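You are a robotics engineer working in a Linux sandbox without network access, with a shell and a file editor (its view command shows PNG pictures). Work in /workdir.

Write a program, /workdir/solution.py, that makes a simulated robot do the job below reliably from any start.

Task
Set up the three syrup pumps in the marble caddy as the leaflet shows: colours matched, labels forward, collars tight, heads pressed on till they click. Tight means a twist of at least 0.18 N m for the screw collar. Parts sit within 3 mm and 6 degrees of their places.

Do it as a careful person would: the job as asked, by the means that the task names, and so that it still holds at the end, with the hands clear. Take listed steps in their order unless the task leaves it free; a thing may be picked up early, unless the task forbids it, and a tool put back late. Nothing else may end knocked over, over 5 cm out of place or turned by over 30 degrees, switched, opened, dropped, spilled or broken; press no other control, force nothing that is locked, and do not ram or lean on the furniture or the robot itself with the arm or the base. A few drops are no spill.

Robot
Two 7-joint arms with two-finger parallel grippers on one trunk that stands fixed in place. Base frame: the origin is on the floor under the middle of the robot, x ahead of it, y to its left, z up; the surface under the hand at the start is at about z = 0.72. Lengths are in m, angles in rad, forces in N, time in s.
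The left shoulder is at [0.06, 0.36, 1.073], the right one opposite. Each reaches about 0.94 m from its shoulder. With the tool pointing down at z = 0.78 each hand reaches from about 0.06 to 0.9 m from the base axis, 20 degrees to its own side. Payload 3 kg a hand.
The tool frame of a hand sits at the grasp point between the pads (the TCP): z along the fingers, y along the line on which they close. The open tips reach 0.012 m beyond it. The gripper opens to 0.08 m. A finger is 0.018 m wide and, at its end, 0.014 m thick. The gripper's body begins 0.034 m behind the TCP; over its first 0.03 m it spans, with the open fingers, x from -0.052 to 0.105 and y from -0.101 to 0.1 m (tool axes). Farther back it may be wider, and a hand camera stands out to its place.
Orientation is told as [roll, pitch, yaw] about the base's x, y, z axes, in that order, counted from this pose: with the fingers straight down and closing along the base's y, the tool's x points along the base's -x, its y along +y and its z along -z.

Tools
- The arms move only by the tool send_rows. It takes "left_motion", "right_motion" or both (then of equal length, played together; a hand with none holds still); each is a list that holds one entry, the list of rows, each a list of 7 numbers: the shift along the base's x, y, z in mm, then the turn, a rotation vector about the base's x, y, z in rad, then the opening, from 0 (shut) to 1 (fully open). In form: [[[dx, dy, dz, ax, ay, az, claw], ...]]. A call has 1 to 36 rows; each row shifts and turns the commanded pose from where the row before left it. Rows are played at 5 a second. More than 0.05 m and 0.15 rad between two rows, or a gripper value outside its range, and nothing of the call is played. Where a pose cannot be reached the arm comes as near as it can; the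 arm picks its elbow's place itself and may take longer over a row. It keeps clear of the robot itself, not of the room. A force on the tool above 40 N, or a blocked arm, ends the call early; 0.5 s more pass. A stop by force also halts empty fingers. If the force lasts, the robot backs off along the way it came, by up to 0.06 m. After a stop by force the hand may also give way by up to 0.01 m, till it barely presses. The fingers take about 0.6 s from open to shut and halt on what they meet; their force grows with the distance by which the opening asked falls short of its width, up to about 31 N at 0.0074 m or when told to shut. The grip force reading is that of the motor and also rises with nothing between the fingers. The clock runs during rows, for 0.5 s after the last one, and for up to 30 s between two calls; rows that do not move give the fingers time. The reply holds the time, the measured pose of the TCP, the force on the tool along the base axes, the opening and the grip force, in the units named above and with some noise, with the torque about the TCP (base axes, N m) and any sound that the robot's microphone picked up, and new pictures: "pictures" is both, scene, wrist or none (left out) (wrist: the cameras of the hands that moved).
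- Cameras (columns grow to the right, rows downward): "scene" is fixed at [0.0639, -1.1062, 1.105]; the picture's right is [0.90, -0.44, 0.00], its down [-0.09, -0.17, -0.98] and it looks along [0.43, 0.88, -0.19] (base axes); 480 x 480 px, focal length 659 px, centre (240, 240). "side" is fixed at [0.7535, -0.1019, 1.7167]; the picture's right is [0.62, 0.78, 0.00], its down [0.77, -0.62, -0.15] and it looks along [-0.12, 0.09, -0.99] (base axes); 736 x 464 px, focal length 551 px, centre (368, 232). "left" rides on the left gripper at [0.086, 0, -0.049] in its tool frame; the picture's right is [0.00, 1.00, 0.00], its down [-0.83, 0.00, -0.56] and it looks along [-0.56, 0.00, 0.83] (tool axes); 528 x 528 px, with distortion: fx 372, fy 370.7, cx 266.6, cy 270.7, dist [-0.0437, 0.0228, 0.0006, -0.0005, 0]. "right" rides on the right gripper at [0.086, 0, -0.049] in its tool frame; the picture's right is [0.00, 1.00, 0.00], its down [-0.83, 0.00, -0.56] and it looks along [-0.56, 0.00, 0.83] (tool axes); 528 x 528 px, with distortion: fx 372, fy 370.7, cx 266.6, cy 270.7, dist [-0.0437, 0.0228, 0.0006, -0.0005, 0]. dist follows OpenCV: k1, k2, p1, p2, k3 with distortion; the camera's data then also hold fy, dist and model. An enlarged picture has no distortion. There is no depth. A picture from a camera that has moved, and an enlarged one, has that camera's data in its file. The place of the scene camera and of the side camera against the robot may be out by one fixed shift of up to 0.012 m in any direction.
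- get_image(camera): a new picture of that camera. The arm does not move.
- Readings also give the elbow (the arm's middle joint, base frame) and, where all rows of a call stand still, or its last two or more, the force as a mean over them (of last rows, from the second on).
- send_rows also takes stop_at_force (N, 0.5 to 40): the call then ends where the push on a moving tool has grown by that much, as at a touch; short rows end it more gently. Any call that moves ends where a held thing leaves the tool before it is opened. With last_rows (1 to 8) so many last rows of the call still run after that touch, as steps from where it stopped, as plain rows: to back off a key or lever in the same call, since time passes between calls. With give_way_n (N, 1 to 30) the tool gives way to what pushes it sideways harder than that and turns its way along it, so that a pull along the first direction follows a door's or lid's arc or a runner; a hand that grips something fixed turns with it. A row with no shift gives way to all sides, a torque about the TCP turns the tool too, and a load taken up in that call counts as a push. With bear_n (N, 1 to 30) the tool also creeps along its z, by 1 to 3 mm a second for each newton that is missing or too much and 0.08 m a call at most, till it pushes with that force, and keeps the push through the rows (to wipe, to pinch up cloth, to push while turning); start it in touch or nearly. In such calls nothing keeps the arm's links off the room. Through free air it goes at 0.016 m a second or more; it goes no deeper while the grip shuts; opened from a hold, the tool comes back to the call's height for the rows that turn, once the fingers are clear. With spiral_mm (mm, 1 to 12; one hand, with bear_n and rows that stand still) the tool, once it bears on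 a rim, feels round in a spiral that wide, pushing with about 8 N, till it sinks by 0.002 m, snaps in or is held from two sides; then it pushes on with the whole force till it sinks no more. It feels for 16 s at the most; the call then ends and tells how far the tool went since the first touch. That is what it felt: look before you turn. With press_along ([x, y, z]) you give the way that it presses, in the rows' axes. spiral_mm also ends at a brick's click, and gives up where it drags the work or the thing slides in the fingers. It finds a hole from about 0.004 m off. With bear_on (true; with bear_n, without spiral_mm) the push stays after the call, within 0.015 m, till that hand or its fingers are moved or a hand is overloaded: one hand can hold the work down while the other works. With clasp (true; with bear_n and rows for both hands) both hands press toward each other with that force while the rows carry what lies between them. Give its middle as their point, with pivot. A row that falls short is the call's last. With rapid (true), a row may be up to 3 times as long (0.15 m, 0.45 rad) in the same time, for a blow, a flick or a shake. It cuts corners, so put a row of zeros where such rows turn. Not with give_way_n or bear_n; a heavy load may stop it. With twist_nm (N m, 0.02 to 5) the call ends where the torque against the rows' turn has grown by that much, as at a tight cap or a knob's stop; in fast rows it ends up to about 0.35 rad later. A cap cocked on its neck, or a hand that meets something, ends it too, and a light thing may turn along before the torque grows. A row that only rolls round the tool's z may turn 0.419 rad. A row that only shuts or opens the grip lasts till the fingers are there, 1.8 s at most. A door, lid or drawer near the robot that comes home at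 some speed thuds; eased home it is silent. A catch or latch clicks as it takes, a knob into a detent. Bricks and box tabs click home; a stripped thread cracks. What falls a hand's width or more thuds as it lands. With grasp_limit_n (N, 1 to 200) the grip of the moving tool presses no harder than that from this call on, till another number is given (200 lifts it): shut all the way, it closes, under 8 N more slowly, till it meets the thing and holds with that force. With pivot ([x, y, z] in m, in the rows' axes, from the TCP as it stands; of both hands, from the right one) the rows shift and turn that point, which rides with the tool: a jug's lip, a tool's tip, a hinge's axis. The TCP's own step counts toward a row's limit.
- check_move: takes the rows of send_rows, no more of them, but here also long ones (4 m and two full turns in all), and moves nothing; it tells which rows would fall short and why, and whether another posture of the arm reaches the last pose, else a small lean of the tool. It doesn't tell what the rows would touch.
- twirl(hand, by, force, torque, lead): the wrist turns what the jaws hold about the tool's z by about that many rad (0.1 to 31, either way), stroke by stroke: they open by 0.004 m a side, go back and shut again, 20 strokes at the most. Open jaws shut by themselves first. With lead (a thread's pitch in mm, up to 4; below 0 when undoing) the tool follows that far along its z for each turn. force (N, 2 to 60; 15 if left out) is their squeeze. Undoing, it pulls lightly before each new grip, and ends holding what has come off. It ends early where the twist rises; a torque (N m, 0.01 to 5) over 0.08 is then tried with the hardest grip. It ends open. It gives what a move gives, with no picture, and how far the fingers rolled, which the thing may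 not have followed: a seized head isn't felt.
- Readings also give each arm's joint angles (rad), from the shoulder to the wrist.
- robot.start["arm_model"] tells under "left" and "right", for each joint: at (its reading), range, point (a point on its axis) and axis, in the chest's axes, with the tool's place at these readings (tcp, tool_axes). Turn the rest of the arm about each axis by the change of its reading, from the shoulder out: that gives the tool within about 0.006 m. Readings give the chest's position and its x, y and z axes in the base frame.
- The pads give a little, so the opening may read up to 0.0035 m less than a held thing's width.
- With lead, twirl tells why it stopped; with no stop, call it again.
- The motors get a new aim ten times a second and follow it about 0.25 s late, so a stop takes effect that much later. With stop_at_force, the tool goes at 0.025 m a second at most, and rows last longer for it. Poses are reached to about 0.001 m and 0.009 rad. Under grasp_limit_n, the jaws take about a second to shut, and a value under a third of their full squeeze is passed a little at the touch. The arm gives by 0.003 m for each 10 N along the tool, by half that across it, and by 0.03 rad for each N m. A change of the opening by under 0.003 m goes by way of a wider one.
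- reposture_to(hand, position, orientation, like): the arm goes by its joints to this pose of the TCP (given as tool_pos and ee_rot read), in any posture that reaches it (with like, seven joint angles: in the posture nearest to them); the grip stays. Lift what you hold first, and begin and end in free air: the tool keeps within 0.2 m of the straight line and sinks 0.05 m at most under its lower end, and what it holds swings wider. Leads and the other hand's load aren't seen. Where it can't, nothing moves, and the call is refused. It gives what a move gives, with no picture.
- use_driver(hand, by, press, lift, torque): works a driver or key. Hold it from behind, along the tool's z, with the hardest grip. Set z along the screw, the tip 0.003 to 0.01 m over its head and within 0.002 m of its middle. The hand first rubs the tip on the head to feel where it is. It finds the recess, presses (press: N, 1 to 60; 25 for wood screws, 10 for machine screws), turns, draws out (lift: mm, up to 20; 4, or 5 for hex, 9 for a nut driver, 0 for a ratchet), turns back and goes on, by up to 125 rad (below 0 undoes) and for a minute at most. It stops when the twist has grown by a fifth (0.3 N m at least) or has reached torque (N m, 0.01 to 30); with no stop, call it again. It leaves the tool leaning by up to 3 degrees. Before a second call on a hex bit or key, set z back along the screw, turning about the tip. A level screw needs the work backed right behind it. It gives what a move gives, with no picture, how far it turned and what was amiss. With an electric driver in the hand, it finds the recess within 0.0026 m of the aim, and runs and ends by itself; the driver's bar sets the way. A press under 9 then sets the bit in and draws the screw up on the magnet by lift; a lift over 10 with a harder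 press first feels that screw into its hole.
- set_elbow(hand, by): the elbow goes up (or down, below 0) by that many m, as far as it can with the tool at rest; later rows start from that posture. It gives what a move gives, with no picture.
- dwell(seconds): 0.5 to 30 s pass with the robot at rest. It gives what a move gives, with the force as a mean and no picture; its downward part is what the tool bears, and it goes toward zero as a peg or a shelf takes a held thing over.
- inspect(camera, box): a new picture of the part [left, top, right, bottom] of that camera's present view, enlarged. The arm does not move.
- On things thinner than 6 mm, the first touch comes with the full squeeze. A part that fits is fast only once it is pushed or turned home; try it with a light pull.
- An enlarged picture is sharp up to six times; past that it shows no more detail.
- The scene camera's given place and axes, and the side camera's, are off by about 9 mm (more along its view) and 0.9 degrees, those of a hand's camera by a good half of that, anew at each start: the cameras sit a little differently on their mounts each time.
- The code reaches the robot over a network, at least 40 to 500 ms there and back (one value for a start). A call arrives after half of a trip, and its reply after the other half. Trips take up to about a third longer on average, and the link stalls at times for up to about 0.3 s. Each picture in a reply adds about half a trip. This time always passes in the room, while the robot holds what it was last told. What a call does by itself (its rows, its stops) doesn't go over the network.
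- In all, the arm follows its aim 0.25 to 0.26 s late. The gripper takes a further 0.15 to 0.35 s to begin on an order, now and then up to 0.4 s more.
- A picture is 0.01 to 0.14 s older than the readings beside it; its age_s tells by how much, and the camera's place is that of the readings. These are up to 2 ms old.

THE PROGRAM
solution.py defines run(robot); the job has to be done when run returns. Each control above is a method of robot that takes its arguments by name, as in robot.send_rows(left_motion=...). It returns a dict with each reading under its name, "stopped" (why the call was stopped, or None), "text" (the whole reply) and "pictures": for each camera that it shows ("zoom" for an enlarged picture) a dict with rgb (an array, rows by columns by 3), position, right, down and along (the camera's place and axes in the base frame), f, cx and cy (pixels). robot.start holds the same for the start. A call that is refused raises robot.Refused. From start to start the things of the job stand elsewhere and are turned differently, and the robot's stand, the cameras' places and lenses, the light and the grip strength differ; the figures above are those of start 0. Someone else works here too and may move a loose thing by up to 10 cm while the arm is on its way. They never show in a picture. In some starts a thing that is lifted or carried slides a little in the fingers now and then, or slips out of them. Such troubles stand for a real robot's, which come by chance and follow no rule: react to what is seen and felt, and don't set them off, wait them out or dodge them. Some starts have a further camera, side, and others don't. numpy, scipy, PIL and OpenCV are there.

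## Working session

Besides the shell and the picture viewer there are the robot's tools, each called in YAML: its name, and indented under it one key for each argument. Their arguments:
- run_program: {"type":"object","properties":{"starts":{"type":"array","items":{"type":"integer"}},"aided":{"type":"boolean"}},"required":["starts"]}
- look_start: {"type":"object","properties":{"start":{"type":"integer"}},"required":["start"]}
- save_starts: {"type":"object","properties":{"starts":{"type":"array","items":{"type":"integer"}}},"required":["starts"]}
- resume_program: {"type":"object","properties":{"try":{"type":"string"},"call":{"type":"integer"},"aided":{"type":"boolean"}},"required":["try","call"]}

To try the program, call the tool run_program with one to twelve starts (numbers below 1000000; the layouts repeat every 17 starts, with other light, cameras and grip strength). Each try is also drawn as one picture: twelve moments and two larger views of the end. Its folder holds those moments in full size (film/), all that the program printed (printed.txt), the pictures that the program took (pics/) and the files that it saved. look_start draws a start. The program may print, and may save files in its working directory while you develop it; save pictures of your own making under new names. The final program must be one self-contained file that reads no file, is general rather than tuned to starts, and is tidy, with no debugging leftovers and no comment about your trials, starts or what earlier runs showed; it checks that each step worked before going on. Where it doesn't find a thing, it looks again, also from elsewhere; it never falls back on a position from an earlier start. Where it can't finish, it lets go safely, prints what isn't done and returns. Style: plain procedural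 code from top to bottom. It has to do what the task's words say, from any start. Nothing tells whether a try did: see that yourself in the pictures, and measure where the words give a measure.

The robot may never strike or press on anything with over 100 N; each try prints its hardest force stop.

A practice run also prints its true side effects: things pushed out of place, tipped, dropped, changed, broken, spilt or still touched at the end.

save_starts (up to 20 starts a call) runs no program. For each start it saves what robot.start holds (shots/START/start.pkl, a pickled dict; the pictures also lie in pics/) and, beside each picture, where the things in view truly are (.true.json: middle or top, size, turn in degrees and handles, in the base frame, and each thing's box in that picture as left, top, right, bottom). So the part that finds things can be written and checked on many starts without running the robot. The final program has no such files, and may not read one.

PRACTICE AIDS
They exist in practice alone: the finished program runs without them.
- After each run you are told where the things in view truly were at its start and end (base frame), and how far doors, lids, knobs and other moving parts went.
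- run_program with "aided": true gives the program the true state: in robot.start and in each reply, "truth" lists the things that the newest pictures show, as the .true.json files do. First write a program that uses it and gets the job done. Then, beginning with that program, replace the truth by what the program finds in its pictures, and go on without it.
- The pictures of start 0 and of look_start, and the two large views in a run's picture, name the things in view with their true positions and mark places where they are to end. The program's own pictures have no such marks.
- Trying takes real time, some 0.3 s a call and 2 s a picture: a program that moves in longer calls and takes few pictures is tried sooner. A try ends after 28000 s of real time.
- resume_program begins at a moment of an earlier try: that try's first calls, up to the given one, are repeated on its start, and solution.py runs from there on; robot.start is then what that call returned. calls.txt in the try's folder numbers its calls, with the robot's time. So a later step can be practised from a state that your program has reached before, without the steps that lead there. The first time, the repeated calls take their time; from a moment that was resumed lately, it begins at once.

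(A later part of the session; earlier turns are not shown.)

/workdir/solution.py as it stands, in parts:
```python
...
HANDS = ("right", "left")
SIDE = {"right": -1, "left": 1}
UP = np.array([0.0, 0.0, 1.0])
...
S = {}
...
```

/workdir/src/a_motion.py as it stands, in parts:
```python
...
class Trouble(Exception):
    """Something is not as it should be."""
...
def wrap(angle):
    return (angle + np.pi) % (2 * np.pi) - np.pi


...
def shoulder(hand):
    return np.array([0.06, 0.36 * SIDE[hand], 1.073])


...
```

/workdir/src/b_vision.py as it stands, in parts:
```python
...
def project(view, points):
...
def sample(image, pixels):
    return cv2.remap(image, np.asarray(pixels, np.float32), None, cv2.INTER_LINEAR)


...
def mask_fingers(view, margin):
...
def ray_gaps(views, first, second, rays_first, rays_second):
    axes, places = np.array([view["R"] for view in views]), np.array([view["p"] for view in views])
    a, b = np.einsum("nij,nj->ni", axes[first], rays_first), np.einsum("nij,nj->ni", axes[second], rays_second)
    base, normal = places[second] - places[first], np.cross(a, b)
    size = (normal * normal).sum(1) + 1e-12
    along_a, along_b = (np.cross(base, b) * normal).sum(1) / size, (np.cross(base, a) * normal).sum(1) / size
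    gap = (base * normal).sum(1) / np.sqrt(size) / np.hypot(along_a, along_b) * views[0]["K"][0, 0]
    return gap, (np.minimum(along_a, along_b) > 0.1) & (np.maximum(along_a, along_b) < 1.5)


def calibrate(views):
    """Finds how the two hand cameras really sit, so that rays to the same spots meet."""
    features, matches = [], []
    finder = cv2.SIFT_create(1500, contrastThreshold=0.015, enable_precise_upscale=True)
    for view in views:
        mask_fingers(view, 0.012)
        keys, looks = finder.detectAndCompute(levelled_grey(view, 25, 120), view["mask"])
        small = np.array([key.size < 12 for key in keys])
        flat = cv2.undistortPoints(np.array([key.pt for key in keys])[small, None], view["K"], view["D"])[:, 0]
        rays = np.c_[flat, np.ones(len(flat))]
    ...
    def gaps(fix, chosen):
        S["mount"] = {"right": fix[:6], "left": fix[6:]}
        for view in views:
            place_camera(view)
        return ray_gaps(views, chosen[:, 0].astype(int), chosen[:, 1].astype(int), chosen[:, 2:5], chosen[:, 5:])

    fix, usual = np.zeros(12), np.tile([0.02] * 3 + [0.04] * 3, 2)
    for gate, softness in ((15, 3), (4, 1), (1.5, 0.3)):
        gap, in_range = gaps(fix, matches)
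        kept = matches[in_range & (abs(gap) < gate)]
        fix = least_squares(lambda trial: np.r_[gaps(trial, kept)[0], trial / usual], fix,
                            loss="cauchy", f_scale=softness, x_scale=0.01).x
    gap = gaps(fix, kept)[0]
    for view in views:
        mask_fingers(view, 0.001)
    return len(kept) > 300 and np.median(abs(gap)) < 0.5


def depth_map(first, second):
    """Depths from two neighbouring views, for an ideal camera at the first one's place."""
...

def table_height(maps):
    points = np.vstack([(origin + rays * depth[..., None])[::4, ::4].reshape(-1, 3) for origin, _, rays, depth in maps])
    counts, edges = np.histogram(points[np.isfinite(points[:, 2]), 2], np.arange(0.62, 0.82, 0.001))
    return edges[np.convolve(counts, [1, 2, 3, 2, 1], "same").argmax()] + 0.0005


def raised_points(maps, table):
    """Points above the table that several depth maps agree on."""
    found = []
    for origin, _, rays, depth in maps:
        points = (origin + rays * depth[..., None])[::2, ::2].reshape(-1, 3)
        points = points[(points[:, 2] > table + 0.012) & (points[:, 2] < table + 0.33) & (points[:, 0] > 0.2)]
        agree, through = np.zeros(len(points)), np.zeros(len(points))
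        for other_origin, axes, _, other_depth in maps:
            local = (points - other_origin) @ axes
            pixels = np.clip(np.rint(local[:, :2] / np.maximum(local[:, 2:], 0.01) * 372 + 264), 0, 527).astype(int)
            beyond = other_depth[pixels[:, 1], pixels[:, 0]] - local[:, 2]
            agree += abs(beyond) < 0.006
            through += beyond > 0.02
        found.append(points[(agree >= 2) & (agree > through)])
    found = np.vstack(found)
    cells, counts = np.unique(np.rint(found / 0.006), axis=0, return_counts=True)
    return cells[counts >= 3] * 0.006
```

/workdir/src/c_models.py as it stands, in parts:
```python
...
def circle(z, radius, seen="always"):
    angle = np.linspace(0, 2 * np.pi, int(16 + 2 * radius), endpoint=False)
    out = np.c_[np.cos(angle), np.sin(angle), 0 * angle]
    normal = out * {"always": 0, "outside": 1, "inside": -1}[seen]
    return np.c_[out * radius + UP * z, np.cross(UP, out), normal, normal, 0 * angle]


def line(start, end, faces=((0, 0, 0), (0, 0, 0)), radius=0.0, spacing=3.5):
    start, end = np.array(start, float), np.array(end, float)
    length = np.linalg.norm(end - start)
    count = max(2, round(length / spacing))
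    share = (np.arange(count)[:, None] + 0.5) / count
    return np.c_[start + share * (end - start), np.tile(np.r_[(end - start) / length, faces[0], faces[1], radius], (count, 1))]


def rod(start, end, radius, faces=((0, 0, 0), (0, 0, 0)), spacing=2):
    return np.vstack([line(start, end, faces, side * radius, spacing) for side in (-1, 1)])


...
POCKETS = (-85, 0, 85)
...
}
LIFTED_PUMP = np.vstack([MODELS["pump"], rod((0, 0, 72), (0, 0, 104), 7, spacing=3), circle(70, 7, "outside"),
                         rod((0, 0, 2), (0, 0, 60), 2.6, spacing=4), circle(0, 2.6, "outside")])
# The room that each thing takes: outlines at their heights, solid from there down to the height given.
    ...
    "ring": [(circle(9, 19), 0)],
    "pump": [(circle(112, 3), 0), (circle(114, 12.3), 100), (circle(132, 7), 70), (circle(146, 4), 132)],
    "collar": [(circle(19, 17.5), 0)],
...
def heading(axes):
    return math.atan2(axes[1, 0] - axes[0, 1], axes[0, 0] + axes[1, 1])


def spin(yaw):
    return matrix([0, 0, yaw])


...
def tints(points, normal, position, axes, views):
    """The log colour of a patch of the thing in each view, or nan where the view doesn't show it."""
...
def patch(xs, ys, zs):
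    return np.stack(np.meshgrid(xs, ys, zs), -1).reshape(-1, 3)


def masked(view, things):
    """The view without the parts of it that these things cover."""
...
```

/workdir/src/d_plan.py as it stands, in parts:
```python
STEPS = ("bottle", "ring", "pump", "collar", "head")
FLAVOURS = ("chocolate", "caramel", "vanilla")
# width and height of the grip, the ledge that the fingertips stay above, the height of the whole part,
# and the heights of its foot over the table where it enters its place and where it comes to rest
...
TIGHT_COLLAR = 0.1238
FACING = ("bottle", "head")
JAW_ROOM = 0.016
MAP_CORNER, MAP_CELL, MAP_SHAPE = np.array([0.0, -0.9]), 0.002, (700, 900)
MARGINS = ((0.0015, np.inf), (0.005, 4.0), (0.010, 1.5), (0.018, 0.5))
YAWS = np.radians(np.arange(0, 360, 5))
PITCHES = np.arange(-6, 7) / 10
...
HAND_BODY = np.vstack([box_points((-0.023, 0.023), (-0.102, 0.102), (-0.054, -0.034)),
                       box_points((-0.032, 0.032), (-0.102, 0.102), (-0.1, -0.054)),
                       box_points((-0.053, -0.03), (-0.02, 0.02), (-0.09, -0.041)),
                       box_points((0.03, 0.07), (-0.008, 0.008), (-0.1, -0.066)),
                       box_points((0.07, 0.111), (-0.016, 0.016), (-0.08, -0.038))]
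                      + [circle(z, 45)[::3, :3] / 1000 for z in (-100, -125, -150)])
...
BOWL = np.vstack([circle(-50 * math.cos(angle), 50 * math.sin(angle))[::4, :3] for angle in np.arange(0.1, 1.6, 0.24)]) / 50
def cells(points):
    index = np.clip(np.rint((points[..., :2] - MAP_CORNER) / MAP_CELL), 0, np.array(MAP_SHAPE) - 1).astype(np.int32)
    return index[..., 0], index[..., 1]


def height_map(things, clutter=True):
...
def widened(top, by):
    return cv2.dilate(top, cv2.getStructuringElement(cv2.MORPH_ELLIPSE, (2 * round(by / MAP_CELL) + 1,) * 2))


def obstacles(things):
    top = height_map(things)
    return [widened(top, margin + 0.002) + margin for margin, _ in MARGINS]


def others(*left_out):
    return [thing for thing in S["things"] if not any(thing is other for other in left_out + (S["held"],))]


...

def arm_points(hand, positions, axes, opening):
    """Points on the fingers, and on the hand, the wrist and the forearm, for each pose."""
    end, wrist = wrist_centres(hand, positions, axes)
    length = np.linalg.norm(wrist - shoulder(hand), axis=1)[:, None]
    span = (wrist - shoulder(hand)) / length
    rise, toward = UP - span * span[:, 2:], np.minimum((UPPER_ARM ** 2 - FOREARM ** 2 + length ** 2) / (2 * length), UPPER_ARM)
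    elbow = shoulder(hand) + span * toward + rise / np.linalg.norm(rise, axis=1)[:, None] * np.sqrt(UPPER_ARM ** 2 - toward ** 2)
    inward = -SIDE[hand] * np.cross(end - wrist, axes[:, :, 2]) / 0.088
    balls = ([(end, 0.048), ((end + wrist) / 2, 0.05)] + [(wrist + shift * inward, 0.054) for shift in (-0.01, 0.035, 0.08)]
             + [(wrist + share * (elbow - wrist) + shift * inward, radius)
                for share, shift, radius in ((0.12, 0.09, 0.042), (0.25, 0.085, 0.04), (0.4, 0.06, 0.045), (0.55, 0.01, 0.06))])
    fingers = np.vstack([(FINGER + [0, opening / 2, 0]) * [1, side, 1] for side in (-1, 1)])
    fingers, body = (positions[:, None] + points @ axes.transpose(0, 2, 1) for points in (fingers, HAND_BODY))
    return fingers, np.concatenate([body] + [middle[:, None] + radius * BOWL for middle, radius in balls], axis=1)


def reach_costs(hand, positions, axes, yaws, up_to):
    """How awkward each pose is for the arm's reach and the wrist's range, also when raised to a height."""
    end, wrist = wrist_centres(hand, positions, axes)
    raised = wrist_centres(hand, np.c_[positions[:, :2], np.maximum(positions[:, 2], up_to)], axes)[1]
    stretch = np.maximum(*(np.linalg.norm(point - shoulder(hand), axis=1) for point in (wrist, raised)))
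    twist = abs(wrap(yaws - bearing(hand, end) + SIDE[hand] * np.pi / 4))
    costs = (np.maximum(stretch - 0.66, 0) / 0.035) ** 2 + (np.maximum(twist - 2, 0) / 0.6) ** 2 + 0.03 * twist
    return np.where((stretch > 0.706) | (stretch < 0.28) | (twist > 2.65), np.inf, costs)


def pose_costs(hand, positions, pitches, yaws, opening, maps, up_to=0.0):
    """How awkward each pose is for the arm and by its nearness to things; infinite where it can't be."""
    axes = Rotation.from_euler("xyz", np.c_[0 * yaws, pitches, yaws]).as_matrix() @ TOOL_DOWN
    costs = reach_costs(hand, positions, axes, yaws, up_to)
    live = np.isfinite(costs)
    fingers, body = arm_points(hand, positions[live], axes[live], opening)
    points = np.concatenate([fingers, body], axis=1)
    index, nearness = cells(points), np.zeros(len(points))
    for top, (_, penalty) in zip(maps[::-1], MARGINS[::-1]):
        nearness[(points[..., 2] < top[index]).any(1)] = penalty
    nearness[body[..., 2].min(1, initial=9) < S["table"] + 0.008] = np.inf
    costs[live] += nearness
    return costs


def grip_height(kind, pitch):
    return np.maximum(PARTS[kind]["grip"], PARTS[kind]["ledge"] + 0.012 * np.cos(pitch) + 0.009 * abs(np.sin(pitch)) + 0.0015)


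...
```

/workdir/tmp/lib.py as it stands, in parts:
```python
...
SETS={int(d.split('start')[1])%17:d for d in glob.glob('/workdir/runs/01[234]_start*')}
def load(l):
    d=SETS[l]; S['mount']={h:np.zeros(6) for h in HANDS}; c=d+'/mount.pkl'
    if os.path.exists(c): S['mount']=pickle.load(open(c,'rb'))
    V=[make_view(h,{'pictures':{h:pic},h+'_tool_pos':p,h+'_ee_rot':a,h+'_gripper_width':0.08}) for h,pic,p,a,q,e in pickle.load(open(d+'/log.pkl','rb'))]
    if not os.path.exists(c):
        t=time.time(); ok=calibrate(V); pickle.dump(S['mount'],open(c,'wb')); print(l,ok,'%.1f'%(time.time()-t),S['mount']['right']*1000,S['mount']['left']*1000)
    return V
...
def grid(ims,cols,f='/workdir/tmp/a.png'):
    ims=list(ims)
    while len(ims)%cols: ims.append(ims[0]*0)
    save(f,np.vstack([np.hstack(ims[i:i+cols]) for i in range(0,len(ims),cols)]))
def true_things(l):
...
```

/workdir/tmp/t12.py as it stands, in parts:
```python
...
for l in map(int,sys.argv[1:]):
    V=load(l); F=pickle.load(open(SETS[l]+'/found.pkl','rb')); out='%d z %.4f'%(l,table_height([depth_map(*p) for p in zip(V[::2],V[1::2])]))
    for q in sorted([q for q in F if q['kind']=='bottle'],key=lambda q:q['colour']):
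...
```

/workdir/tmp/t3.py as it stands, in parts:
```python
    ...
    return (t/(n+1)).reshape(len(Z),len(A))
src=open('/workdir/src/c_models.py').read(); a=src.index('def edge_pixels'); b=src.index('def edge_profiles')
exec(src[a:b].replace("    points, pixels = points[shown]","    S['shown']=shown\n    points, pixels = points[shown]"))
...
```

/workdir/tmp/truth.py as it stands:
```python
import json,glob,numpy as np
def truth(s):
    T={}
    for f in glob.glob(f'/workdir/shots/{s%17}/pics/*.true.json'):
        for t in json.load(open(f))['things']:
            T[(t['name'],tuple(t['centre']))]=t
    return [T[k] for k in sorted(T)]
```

View /workdir/tmp/a.png

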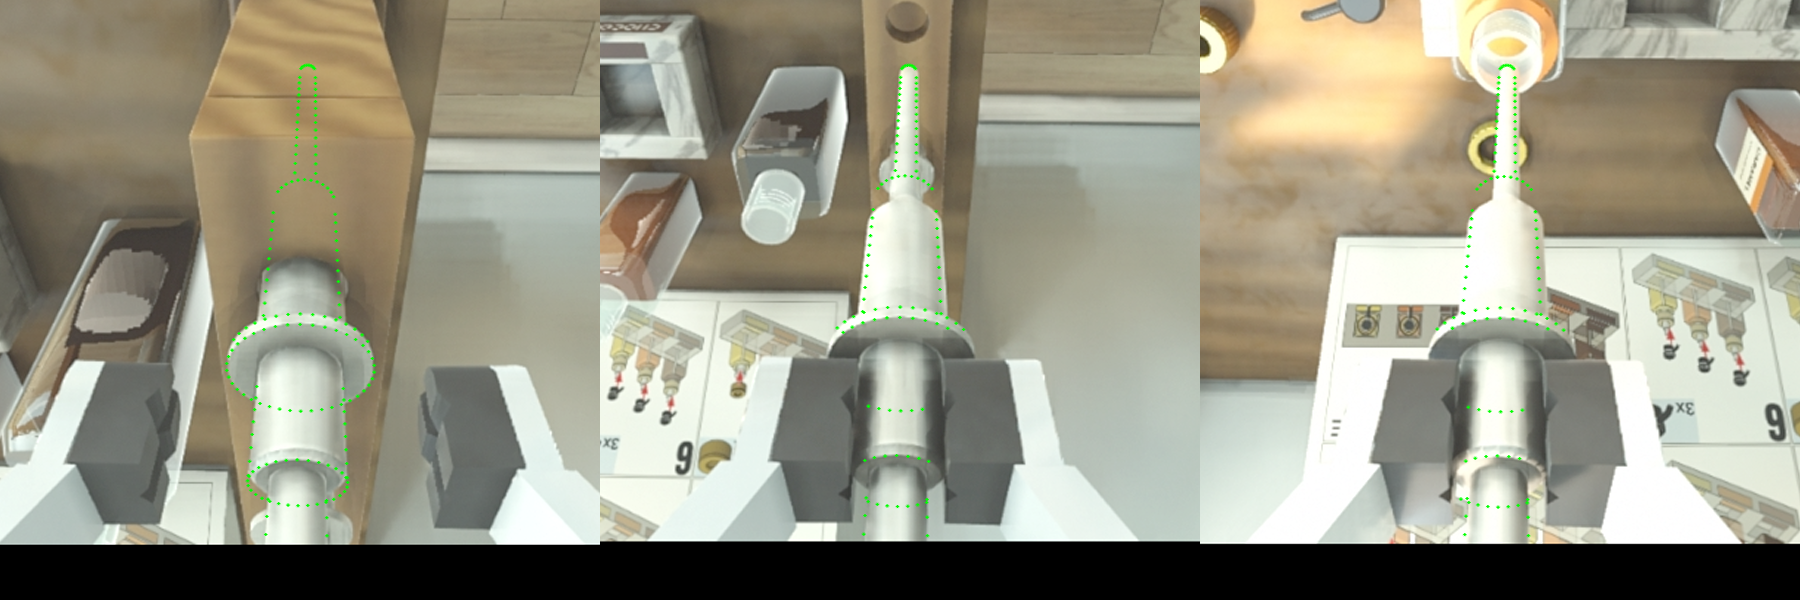

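```bash
cd /workdir/tmp; export OMP_NUM_THREADS=1 OPENBLAS_NUM_THREADS=1; cat > t13.py <<'E'
from lib import *
X,Z=np.meshgrid(np.arange(-24,24,.5),np.arange(100,0,-.5)); G=np.stack([X,0*X-23.2,Z],-1)/1000
rows=[]
for l,c in ((0,0),(4,0),(4,1),(6,1),(1,2),(12,2),(16,0)):
    V=load(l); F=pickle.load(open(SETS[l]+'/found.pkl','rb')); q=[q for q in F if q['kind']=='bottle' and q['colour']==c][0]
    W=[masked(v,[o for o in F if o is not q and o['kind']!='caddy' and np.linalg.norm((o['p']-v['p'])[:2])<np.linalg.norm((q['p']-v['p'])[:2])]) for v in V]
    P=q['p']+G@q['R'].T; ims=[]
    for v in W:
        s=v['p']-P[90,48]; f=-s@q['R'][:,1]/np.linalg.norm(s); px=project(v,P)
        if f>0.25 and sample(v['mask'],px[48:140,18:78]).all():
            im=np.exp(sample(v['log'],px))-10; im=np.clip(im/np.percentile(im,99)*255,0,255).astype(np.uint8); cv2.putText(im,'%d %.2f'%(l,f),(2,196),0,0.4,(0,255,0)); ims.append(im)
    rows+=(ims+[ims[0]*0]*4)[:4]
grid(rows,14)
E
python t13.py
```

```text
(no output)
```

View /workdir/tmp/a.png

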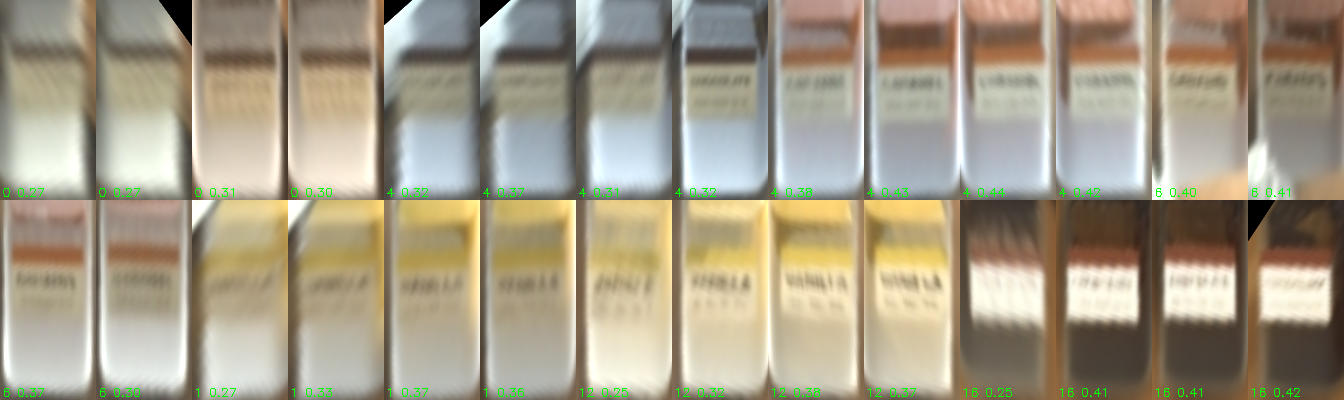

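```bash
cd /workdir/tmp; export OMP_NUM_THREADS=1 OPENBLAS_NUM_THREADS=1; cat > t12.py <<'E'
from lib import *
import warnings; warnings.simplefilter('ignore')
for l in map(int,sys.argv[1:]):
    V=load(l); F=pickle.load(open(SETS[l]+'/found.pkl','rb')); out='%2d'%l
    for q in sorted([q for q in F if q['kind']=='bottle'],key=lambda q:q['colour']):
        W=[masked(v,[o for o in F if o is not q and o['kind']!='caddy' and np.linalg.norm((o['p']-v['p'])[:2])<np.linalg.norm((q['p']-v['p'])[:2])]) for v in V]
        out+=' |'
        for k in range(4):
            R=q['R']@spin(k*np.pi/2); xs=np.linspace(-15,15,7)
            low,white,band=(tints(patch(xs,[-23.2],zs),[0,-1,0],q['p'],R,W)[:,2] for zs in ([44,47,53],[64,65,66],[71,72,73]))
            s=white-band-0.4*np.maximum(low-white,0); s=s[np.isfinite(s)]
            out+=' %5.2f/%-2d'%(np.median(s) if len(s) else np.nan,len(s))
    print(out,flush=True)
E
(python t12.py 0 1 2 3 4 5 6 7 8 > o1.txt 2>&1 &  python t12.py 9 10 11 12 13 14 15 16 > o2.txt 2>&1; wait); cat o1.txt o2.txt
```

```text
 0 |  0.36/6   0.13/4  -0.01/10 -0.03/8  |  1.00/6    nan/0  -0.01/7   0.01/17 |  0.38/6  -0.01/6  -0.01/2  -0.01/5 
 1 |  1.15/4  -0.00/1    nan/0    nan/0  |  1.27/8  -0.01/6   0.00/8  -0.00/7  |  0.20/5  -0.01/14 -0.01/5    nan/0 
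 2 |  0.96/4    nan/0   0.05/2  -0.02/2  |   nan/0  -0.03/8  -0.02/17  0.00/6  |  0.27/4  -0.00/6   0.00/5  -0.00/8 
 3 |  0.54/6  -0.02/4  -0.11/4  -0.01/7  |  1.09/16 -0.04/4    nan/0  -0.01/8  |  0.66/9  -0.00/4   0.02/6  -0.01/10
 4 |  0.65/5  -0.01/16 -0.05/6    nan/0  |  0.60/4  -0.00/2  -0.01/6  -0.01/6  |  0.60/13 -0.00/2  -0.01/2  -0.01/9 
 5 |  0.65/5  -0.01/2  -0.01/7  -0.01/15 |  0.55/7  -0.01/4  -0.01/2   0.05/4  |  0.51/14 -0.01/2  -0.02/2  -0.01/12
 6 |  0.77/5  -0.06/4  -0.01/2  -0.01/5  |  0.55/5  -0.01/15  0.04/5    nan/0  |  0.65/10  0.00/3    nan/0  -0.00/7 
 7 |  0.84/5    nan/0   0.00/4  -0.00/9  |  0.36/4  -0.01/19  0.00/9    nan/0  |  0.33/4  -0.01/8  -0.02/3  -0.03/6 
 8 |  1.11/13 -0.02/11 -0.02/2  -0.02/3  |   nan/0  -0.16/2  -0.13/2  -0.02/1  |  0.55/4  -0.01/2    nan/0  -0.00/4 
 9 |  0.80/5    nan/0  -0.00/5  -0.02/12 |  0.63/3  -0.00/7  -0.00/11 -0.02/8  |  0.42/4  -0.01/15 -0.02/12 -0.00/1 
10 |  1.26/8    nan/0   0.02/2  -0.02/12 |  0.89/4   0.01/1  -0.09/4    nan/0  |  0.38/8   0.01/8   0.00/4   0.00/8 
11 |  0.53/4  -0.05/10 -0.00/15 -0.01/2  |  0.85/6    nan/0  -0.00/5  -0.00/15 |  0.58/7  -0.02/13 -0.00/2  -0.00/2 
12 |  1.05/10 -0.01/15 -0.01/4  -0.01/2  |  0.75/12 -0.04/14   nan/0    nan/0  |  0.32/5    nan/0  -0.01/6  -0.09/6 
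13 |  0.90/2    nan/0  -0.01/3  -0.00/7  |  0.61/3    nan/0  -0.01/4  -0.01/3  |  0.35/7  -0.00/7  -0.04/6  -0.01/5 
14 |  0.95/7   0.01/4  -0.01/7  -0.01/4  |  0.79/5    nan/0  -0.01/6  -0.01/16 |  0.50/15 -0.00/1  -0.00/1  -0.00/11
15 |  0.15/1  -0.02/10 -0.01/15 -0.01/1  |  0.20/1  -0.02/15 -0.01/8  -0.01/2  |   nan/0  -0.00/3   0.00/3  -0.03/3 
16 |  1.16/4  -0.01/6  -0.02/4    nan/0  |  0.74/4  -0.01/6    nan/0  -0.00/6  |  0.60/2   0.00/2    nan/0   0.01/2 
```

```bash
cd /workdir; python - <<'E'
s=open('src/c_models.py').read()
s=s.replace('''rod((0, 0, 72), (0, 0, 104), 7, spacing=3), circle(70, 7, "outside"),
                         rod((0, 0, 2), (0, 0, 60), 2.6, spacing=4)''','''rod((0, 0, 82), (0, 0, 104), 7.5, spacing=3), circle(80, 7.5, "outside"),
                         rod((0, 0, 2), (0, 0, 66), 2.6, spacing=4)''')
s=s.replace('(circle(132, 7), 70)','(circle(132, 7.5), 78)')
open('src/c_models.py','w').write(s)

s=open('src/b_vision.py').read()
a=s.index('def table_height'); b=s.index('def raised_points')
s=s[:a]+s[b:]
s=s.replace('''def raised_points(maps, table):
    """Points above the table that several depth maps agree on."""
    found = []
''','''def raised_points(views, table):
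    """Points above the table that several pairs of views agree on."""
    maps, found = [depth_map(*pair) for pair in zip(views[::2], views[1::2])], []
''')
s=s.replace('''    return gap, (np.minimum(along_a, along_b) > 0.1) & (np.maximum(along_a, along_b) < 1.5)''',
'''    in_range = (np.minimum(along_a, along_b) > 0.1) & (np.maximum(along_a, along_b) < 1.5)
    return gap, in_range, places[first] + a * along_a[:, None]''')
s=s.replace('''    """Finds how the two hand cameras really sit, so that rays to the same spots meet."""''','''    """Finds how the two hand cameras really sit, so that rays to the same spots meet, and the table's height."""''')
s=s.replace('gap, in_range = gaps(fix, matches)','gap, in_range, _ = gaps(fix, matches)')
s=s.replace('''    gap = gaps(fix, kept)[0]
    for view in views:
        mask_fingers(view, 0.001)
    return len(kept) > 300 and np.median(abs(gap)) < 0.5
''','''    gap, _, points = gaps(fix, kept)
    if len(kept) < 300 or np.median(abs(gap)) > 0.5:
        raise Trouble("the hand cameras' pictures don't agree")
    counts, heights = np.histogram(points[:, 2], np.arange(0.62, 0.82, 0.0005))
    S["table"] = heights[np.convolve(counts, [1, 2, 3, 2, 1], "same").argmax()] + 0.00025
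    for view in views:
        mask_fingers(view, 0.001)
''')
open('src/b_vision.py','w').write(s)

s=open('src/d_plan.py').read()
a=s.index('# width and height of the grip'); b=s.index('FACING =')
s=s[:a]+'''# The width and height of each grip, and the ledge that the fingertips stay above; "spout" is a head taken lengthwise.
GRIPS = {"bottle": (0.025, 0.118, 0.100), "ring": (0.038, 0.0, 0.0), "pump": (0.014, 0.129, 0.114),
         "collar": (0.035, 0.018, 0.0), "head": (0.026, 0.021, 0.0), "spout": (0.051, 0.021, 0.0)}
HEIGHT = {"caddy": 0.034, "bottle": 0.128, "ring": 0.009, "pump": 0.146, "collar": 0.019, "head": 0.024}
# The heights of a part's foot over the table: where it enters its place, where it comes to rest, and when done.
ENTRY = {"bottle": 0.034, "ring": 0.138, "pump": 0.138, "collar": 0.172, "head": 0.172}
REST = {"bottle": 0.010, "ring": 0.110, "pump": 0.026, "collar": 0.1303, "head": 0.163}
DONE = dict(REST, collar=0.1238, head=0.158)
SUPPORT = {"ring": "bottle", "pump": "bottle", "collar": "pump", "head": "collar"}
AWKWARD = 2.5
'''+s[b:]
s=s.replace('''    fingers, body = (positions[:, None] + points @ axes.transpose(0, 2, 1) for points in (fingers, HAND_BODY))
    return fingers, np.concatenate([body] + [middle[:, None] + radius * BOWL for middle, radius in balls], axis=1)''',
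'''    body = [carried(HAND_BODY, positions, axes)] + [np.float32(middle)[:, None] + np.float32(radius * BOWL) for middle, radius in balls]
    return carried(fingers, positions, axes), np.concatenate(body, axis=1)''')
s=s.replace('''def arm_points(''','''def carried(points, positions, axes):
    return np.float32(positions)[:, None] + np.float32(points) @ np.float32(axes).transpose(0, 2, 1)


def arm_points(''')
s=s.replace('''    index = np.clip(np.rint((points[..., :2] - MAP_CORNER) / MAP_CELL), 0, np.array(MAP_SHAPE) - 1).astype(np.int32)
    return index[..., 0], index[..., 1]''','''    return tuple(np.clip((points[..., i] - MAP_CORNER[i]) / MAP_CELL + 0.5, 0, MAP_SHAPE[i] - 1).astype(np.int32) for i in (0, 1))''')
s=s.replace('np.array([0.0, -0.9]), 0.002','(0.0, -0.9), 0.002')
s=s.replace('''    index, nearness = cells(points), np.zeros(len(points))
    for top, (_, penalty) in zip(maps[::-1], MARGINS[::-1]):
        nearness[(points[..., 2] < top[index]).any(1)] = penalty
''','''    rows, columns = cells(points)
    poses, spots = np.nonzero(points[..., 2] < maps[-1][rows, columns])
    nearness = np.zeros(len(points))
    for top, (_, penalty) in zip(maps[::-1], MARGINS[::-1]):
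        nearness[poses[points[poses, spots, 2] < top[rows[poses, spots], columns[poses, spots]]]] = penalty
''')
s=s.replace('''+ 0.03 * twist
''','''+ 0.03 * twist
    costs += (np.maximum(-SIDE[hand] * end[:, 1] - 0.1, 0) / 0.08) ** 2
''')
a=s.index('def grip_height')
s=s[:a]+'''def grip_height(grip, pitch):
    _, height, ledge = GRIPS[grip]
    return np.maximum(height, ledge + 0.012 * np.cos(pitch) + 0.009 * abs(np.sin(pitch)) + 0.0015)


def grip_spot(thing, grip):
    return thing["p"] - thing["R"][:, 1] * (0.0125 if grip == "spout" else 0)


def grips(thing):
    return ("head", "spout") if thing["kind"] == "head" else (thing["kind"],)


def loose(*kinds):
    return [thing for thing in S["things"] if thing["kind"] in kinds and thing["pocket"] is None]


def placed(kind, pocket):
    return next((thing for thing in S["things"] if thing["kind"] == kind and thing["pocket"] == pocket), None)


def outside(pocket):
    return [thing for thing in others() if thing["pocket"] != pocket]


def support(kind, pocket):
    return placed(SUPPORT[kind], pocket) if kind in SUPPORT else S["caddy"]


def pocket_middle(pocket):
    return S["caddy"]["p"] + S["caddy"]["R"][:, 0] * POCKETS[pocket] / 1000


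def over(kind, pocket, height):
    """The point on the axis of a part's place at a height over the table."""
    below = support(kind, pocket)
    middle = pocket_middle(pocket) if below is None or below is S["caddy"] else below["p"]
    return np.r_[middle[:2], S["table"] + height]


def finished_stacks(kinds):
    return [{"kind": kind, "p": over(kind, pocket, DONE[kind]), "R": S["caddy"]["R"], "pocket": pocket}
            for kind in kinds for pocket in range(3)]


def site_costs(grip, foot, things, turn=0.0):
    """The costs of holding an upright part at a place, by hand, pitch and yaw."""
    pitches, yaws = (grid.ravel() for grid in np.meshgrid(PITCHES, YAWS + turn, indexing="ij"))
    positions, maps = foot + UP * grip_height(grip, pitches)[:, None], obstacles(things)
    costs = [pose_costs(hand, positions, pitches, yaws, GRIPS[grip][0] + JAW_ROOM, maps, S["table"] + 0.3)
             + (pitches / 0.45) ** 2 for hand in HANDS]
    return np.reshape(costs, (2, len(PITCHES), len(YAWS)))


def spout_costs(thing, grip):
    """Keeps the fingers off a head's spout, or square on its tip."""
    along = abs(np.cos(YAWS - heading(thing["R"])))
    return {"head": np.where(along > 0.66, np.inf, 0), "spout": np.where(along < 0.97, np.inf, 1)}.get(grip, 0 * along)


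def pick_costs(thing, grip, things):
    return site_costs(grip, grip_spot(thing, grip), [other for other in things if other is not thing]) + spout_costs(thing, grip)


def easiest_pick(thing, things):
    cost = np.inf
    for grip in grips(thing):
        if cost > 1:
            cost = min(cost, pick_costs(thing, grip, things).min())
    return cost


def seat_costs(thing, pocket):
    """The costs of fitting a part, by hand, pitch and the yaw at which it is taken, and the turn on the way."""
    kind = thing["kind"]
    turn = heading(S["caddy"]["R"]) - heading(thing["R"]) if kind in FACING else 0.0
    around = [other for other in outside(pocket) if other is not thing]
    return site_costs(kind, over(kind, pocket, REST[kind] if kind == "collar" else DONE[kind]), around, turn) + (PITCHES[:, None] / 0.3) ** 2


def direct_plan(thing, pocket, picks, seats):
    """The best way to take a part and fit it in one go."""
    facing = thing["kind"] in FACING
    total = picks + (seats if facing else seats.min(2, keepdims=True))
    h, i, j = np.unravel_index(total.argmin(), total.shape)
    return {"cost": total[h, i, j], "hand": HANDS[h], "pitch": PITCHES[i], "grip": thing["kind"], "pick_yaw": YAWS[j],
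            "place_yaw": None if facing else YAWS[seats[h, i].argmin()], "pocket": pocket}


def free_spot(thing):
    """An open spot on the table, among the things of the job, that both hands reach well."""
    top = height_map(others(thing) + finished_stacks(STEPS))
    low, tall = (cv2.distanceTransform((top < S["table"] + height).astype(np.uint8), cv2.DIST_L2, 5) * MAP_CELL
                 for height in (0.004, 0.045))
    (x_low, y_low), (x_high, y_high) = S["extent"]
    spots = patch(np.arange(min(x_low, 0.4), x_high, 0.01), np.arange(y_low, y_high, 0.01), [S["table"]])
    far = np.maximum(*(np.linalg.norm((spots - shoulder(hand))[:, :2], axis=1) for hand in HANDS))
    costs = (12 * np.maximum(0.075 - low[cells(spots)], 0) + 4 * np.maximum(0.15 - tall[cells(spots)], 0)
             + 4 * np.maximum(far - 0.7, 0) + 0.1 * np.linalg.norm(spots - thing["p"], axis=1))
    if thing["kind"] == "bottle":
        costs += 3 * np.maximum(0.13 - low[cells(spots)], 0) + spots[:, 0]
    return spots[costs.argmin()]


def aside_plan(thing, seats):
    """The best way to set a part down on a free spot, turned so that it can go on to its place from there."""
    kind, spot, plans = thing["kind"], free_spot(thing), []
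    again = site_costs(kind, spot, others(thing))
    for grip in grips(thing):
        picks, there = pick_costs(thing, grip, others()), site_costs(grip, spot, others(thing))
        for steps in range(0, len(YAWS), 2):
            first = picks + np.roll(there, -steps, axis=2)
            second = (np.roll(again, -steps, axis=2) + spout_costs(thing, kind) + seats if kind in FACING
                      else again.min(2) + seats.min(2))
            h, i, j = np.unravel_index(first.argmin(), first.shape)
            plans.append({"cost": first.min() + min(second.min(), 20) + 0.05 * abs(wrap(YAWS[steps])), "hand": HANDS[h],
                          "pitch": PITCHES[i], "grip": grip, "pick_yaw": YAWS[j], "place_yaw": YAWS[j] + YAWS[steps], "spot": spot})
    return min(plans, key=lambda plan: plan["cost"])


def blocker(thing):
    """The loose thing that is most in the way of taking this one."""
    near = [other for other in loose("bottle", "ring", "collar", "head") if other is not thing and other["moves"] < 2
            and np.linalg.norm(other["p"] - thing["p"]) < (0.3 if other["kind"] == "bottle" else 0.07)
            and easiest_pick(other, others()) < np.inf]
    return min(near, default=None,
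               key=lambda other: min(easiest_pick(thing, others(other)), 30) + np.linalg.norm(other["p"] - thing["p"]))


def next_to_clear():
    """A loose thing that has to be set aside now, because the growing stacks would put a part out of reach."""
    fixed = [thing for thing in S["things"] if thing["pocket"] is not None] + loose("caddy", "pump")
    for thing in loose("ring", "collar", "head"):
        step = STEPS.index(thing["kind"])
        later = easiest_pick(thing, loose("caddy", *STEPS[step:]) + finished_stacks(STEPS[:step + 1]))
        if later > AWKWARD and thing["moves"] < 2:
            fair = max(AWKWARD, easiest_pick(thing, fixed) + 1)
            if later > fair:
                now = easiest_pick(thing, others())
                chosen = (blocker(thing) if now > fair else None) or (thing if now < later else None)
                if chosen:
                    return chosen
    return None


def next_transfer(kind):
    """The part of this kind that goes next, and how: first to the place that is hardest to get at."""
    parts, pockets = loose(kind), [pocket for pocket in range(3) if not placed(kind, pocket)]
    picks = [pick_costs(part, kind, others()) for part in parts]
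    seats = {(i, pocket): seat_costs(part, pocket) for i, part in enumerate(parts) for pocket in pockets
             if part["colour"] in (None, S["colours"][pocket])}
    plans = {(i, pocket): direct_plan(parts[i], pocket, picks[i], costs) for (i, pocket), costs in seats.items()}
    pairings = [list(enumerate(order)) for order in itertools.permutations(pockets) if all(pair in plans for pair in enumerate(order))]
    pairs = min(pairings, key=lambda pairing: sum(min(plans[pair]["cost"], 20) for pair in pairing))
    i, pocket = max(pairs, key=lambda pair: min(seats[pair].min(), 20) - min(picks[pair[0]].min(), 30))
    part, plan = parts[i], plans[i, pocket]
    if plan["cost"] > AWKWARD and kind != "pump" and part["moves"] < 3:
        aside = aside_plan(part, seats[i, pocket])
        plan = aside if aside["cost"] + 1 < plan["cost"] else plan
    if plan["cost"] == np.inf and blocker(part):
        part = blocker(part)
        plan = aside_plan(part, seat_costs(part, 1))
    return part, plan
'''
open('src/d_plan.py','w').write(s)
E
cat > tmp/t9.py <<'E'
from lib import *
def world(l):
    T=true_things(l); S.update(table=0.72,held=None,colours=[0,1,2])
    S['things']=[dict(kind=q['kind'],p=q['p'],R=spin(q['yaw']),colour=q['colour'],pocket=None,moves=0) for q in T]
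    S['caddy']=[t for t in S['things'] if t['kind']=='caddy'][0]
    P=np.load(SETS[l]+'/cloud.npy'); top=height_map(S['things'],False)
    S['clutter']=P[P[:,2]>np.maximum(widened(top,0.016)[cells(P)]+0.012,np.where(widened(top,0.03)[cells(P)]>0,0.745,0))]
    xy=np.array([t['p'][:2] for t in S['things']]); S['extent']=(xy.min(0),xy.max(0))
def apply(t,pl):
    o=' %.1f'%pl['cost']+('%s%+d'%(pl['hand'][0],round(pl['pitch']*10)) if pl['pitch'] else '')
    if 'spot' in pl:
        t.update(p=pl['spot'],R=spin(pl['place_yaw']-pl['pick_yaw'])@t['R'],moves=t['moves']+1); return ' <%s%s @%.2f,%.2f>'%(pl['grip'][0],o,*pl['spot'][:2])
    t.update(p=over(t['kind'],pl['pocket'],DONE[t['kind']]),R=S['caddy']['R'],pocket=pl['pocket']); return o
def simulate():
    out=''
    while (t:=next_to_clear()): out+=apply(t,aside_plan(t,seat_costs(t,1)))
    for kind in STEPS:
        out+=' |'+kind[0].upper()
        while loose(kind): out+=apply(*next_transfer(kind))
    return out
if __name__=='__main__':
  for l in map(int,sys.argv[1:]):
    world(l); t0=time.time(); out=simulate()
    print(l,'%ds'%(time.time()-t0),out,flush=True)
E
cd tmp; export OMP_NUM_THREADS=1 OPENBLAS_NUM_THREADS=1; (timeout 560 python t9.py 1 3 4 5 0 2 6 7 8 > o1.txt 2>&1 &  timeout 560 python t9.py 9 10 11 13 12 14 15 16 > o2.txt 2>&1; wait); cat o1.txt o2.txt
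```

```text
1 48s  <r 4.0l+4 @0.45,0.04> <b 0.5l-2 @0.40,0.13> <b 0.3 @0.40,-0.14> <r 5.7l+5 @0.52,0.01> <c 1.4l+2 @0.57,-0.13> |B 0.0 0.3 0.1 |R 0.0 0.0 0.0 |P 0.5 0.5 0.5 |C 0.1 0.0 0.8l-1 |H 0.6 2.4l-2 <h 1.6r-3 @0.55,-0.11> 0.1
3 28s  |B <b 2.7 @0.40,0.18> 2.5r-3 1.8l-2 2.4r-1 |R 2.9r-3 0.8r-1 <r 4.0r-1 @0.49,-0.19> 2.4l-3 |P 3.5l-3 2.2l-2 4.7r-3 |C 1.8l-2 0.8r-1 <c 9.1r+6 @0.62,-0.05> 2.5r-3 |H 2.4r-3 2.5l-2 0.8r-1
4 49s  <b 0.5r-2 @0.40,-0.14> <h 4.8r-1 @0.40,0.25> |B 0.0 0.0 0.2 |R 0.0 0.0 1.2 |P 0.7 0.5 1.5 |C 0.0 0.5 0.5 |H 0.0 4.4r-1 <s 6.9r-4 @0.46,-0.21> 0.0
5 38s  <c 2.1r+2 @0.48,-0.04> |B 0.1 0.3r-1 0.6 |R 0.0 0.0 0.5 |P 0.6 0.5 1.6l-2 |C 0.0 0.0 0.5 |H 0.1 0.0 <s 5.4r-1 @0.48,-0.20> 0.0
0 29s  |B 0.1 0.6l-1 1.1 |R 0.2r+1 0.5 0.7 |P 1.3l-1 0.5 0.5 |C 0.0 0.0 0.5 |H 0.1 0.1 1.4r-2
2 37s  <b 0.9r-2 @0.40,0.19> <c 1.1 @0.53,-0.02> |B 0.0 0.1 0.0 |R 0.0 1.4l-2 1.6 |P 0.2l+1 0.5 0.5 |C 0.0 0.0 1.7l-1 |H 0.4 0.0 2.5l-3
6 36s  <h 2.7r-2 @0.42,0.18> <r 2.7r+3 @0.40,-0.27> <c 1.5r+2 @0.52,0.10> |B 0.1 <b 2.6l-4 @0.40,-0.08> 0.0 <b 3.6l+4 @0.40,-0.08> 0.0 |R 0.0 0.0 0.3r-1 |P 0.5 0.9l-2 3.3l-3 |C 0.0 0.0 0.3r-1 |H 0.0 0.1 0.1
7 40s  <h 1.4r-2 @0.40,-0.20> <c 1.0l-1 @0.40,-0.03> <r 3.7l+4 @0.40,0.25> |B 0.0 0.1 0.9 |R 0.6l-1 0.6 1.5 |P 1.1l-1 0.5 0.5 |C 0.0 0.0 0.5 |H 0.1 0.9 0.6
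8 31s  |B 0.2 0.0 0.8l-1 |R 0.0 0.0 0.5 |P 0.6 0.5 0.5 |C 0.0 0.8r-1 2.4r-2 |H 0.0 0.0 0.1
9 61s  <b 0.1r-1 @0.40,-0.16> <b 0.1 @0.40,0.15> <b 5.9l-5 @0.40,-0.34> <r infr-6 @0.55,0.09> <r 1.5 @0.55,0.09> |B 0.0 0.1 0.1 |R 0.0 1.3r-1 infr-6 |P 0.5 0.5 0.5 |C 0.0 0.0 2.6r-2 |H <s 1.2r-1 @0.48,-0.19> 0.1 2.5r-3 <s 2.2r-2 @0.48,-0.19> 0.0
10 39s  <h 0.7r-1 @0.46,-0.20> <b 2.0l-4 @0.40,-0.09> <c 7.1l+5 @0.40,-0.27> |B 0.0 0.0 0.2r-1 |R 0.0 0.0 0.2 |P 1.7l-2 0.5 0.5 |C 0.0 0.0 0.0 |H 0.1 0.6 1.8
11 43s  <b 0.7 @0.40,0.12> <r 4.5r-1 @0.50,-0.12> <b 1.3r-3 @0.40,-0.23> <h 1.7r+2 @0.53,0.06> |B 0.1 0.0 1.7r-2 |R 0.0 0.0 0.0 |P 0.7l-1 0.5 2.5l-2 |C 0.0 0.5 0.9r-1 |H 0.0 0.8r-1 2.4r+2
13 38s  <r 1.9r-2 @0.39,-0.11> |B 0.2 0.0 0.7l-1 |R 0.1 0.0 2.0r-1 |P 0.5 0.8l-1 0.5 |C 0.3r-1 0.0 0.6 |H 0.1 <s 4.2r-3 @0.51,-0.17> 0.3r-1 <s 7.7r-4 @0.54,-0.15> 0.4l-1
12 36s  <c 0.7r-1 @0.41,-0.21> |B 0.0 0.3l-1 0.3l-1 |R 0.0 0.0 2.4r-2 |P 0.5 0.5 0.5 |C 0.0 0.0 0.0 |H 0.1 0.2 0.5
14 37s  <b 0.3r-1 @0.39,-0.12> <c 1.0 @0.39,0.17> |B 0.1 0.1 0.9l-2 |R 0.0 0.0 0.2 |P 1.3l-1 0.5 0.5 |C 0.0 0.0 3.4l-3 |H 0.0 0.6 0.5
15 29s  |B 0.0 0.5 0.3r-1 |R 0.0 0.2l-1 0.5 |P 0.5 0.5 0.5 |C 0.0 0.0 0.2r-1 |H 0.1 0.0 <h 1.5r-3 @0.46,-0.20> 0.1
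16 31s  <c 1.7l+3 @0.38,0.20> |B 0.1 0.1 0.1 |R 0.0 0.5 0.8r+1 |P 0.5 0.5 1.5l-2 |C 0.0 0.0 0.3r-1 |H 0.0 1.4r-2 1.5r+2
```

```bash
cd /workdir/tmp; export OMP_NUM_THREADS=1 OPENBLAS_NUM_THREADS=1; cat > t14.py <<'E'
from lib import *
ims=[]
for l in range(17):
    V=load(l)[::2]; xs,ys=np.arange(1.0,0.1,-0.004),np.arange(0.6,-0.6,-0.004)
    G=np.stack(np.meshgrid(xs,ys,indexing='ij')+(np.full((len(xs),len(ys)),0.72),),-1); st=[]
    for v in V:
        px=project(v,G); im=sample(v['log'],px); im[sample(v['mask'],px)==0]=np.nan; st.append(im)
    im=np.nan_to_num(np.exp(np.nanmedian(st,0))-10).clip(0,255).astype(np.uint8).copy()
    cv2.line(im,(0,150),(300,150),(0,255,0)); cv2.line(im,(150,0),(150,225),(0,255,0)); cv2.putText(im,str(l),(5,20),0,0.7,(255,0,0),2); ims.append(im)
grid(ims,6)
E
python -W ignore t14.py
```

```text
(no output)
```

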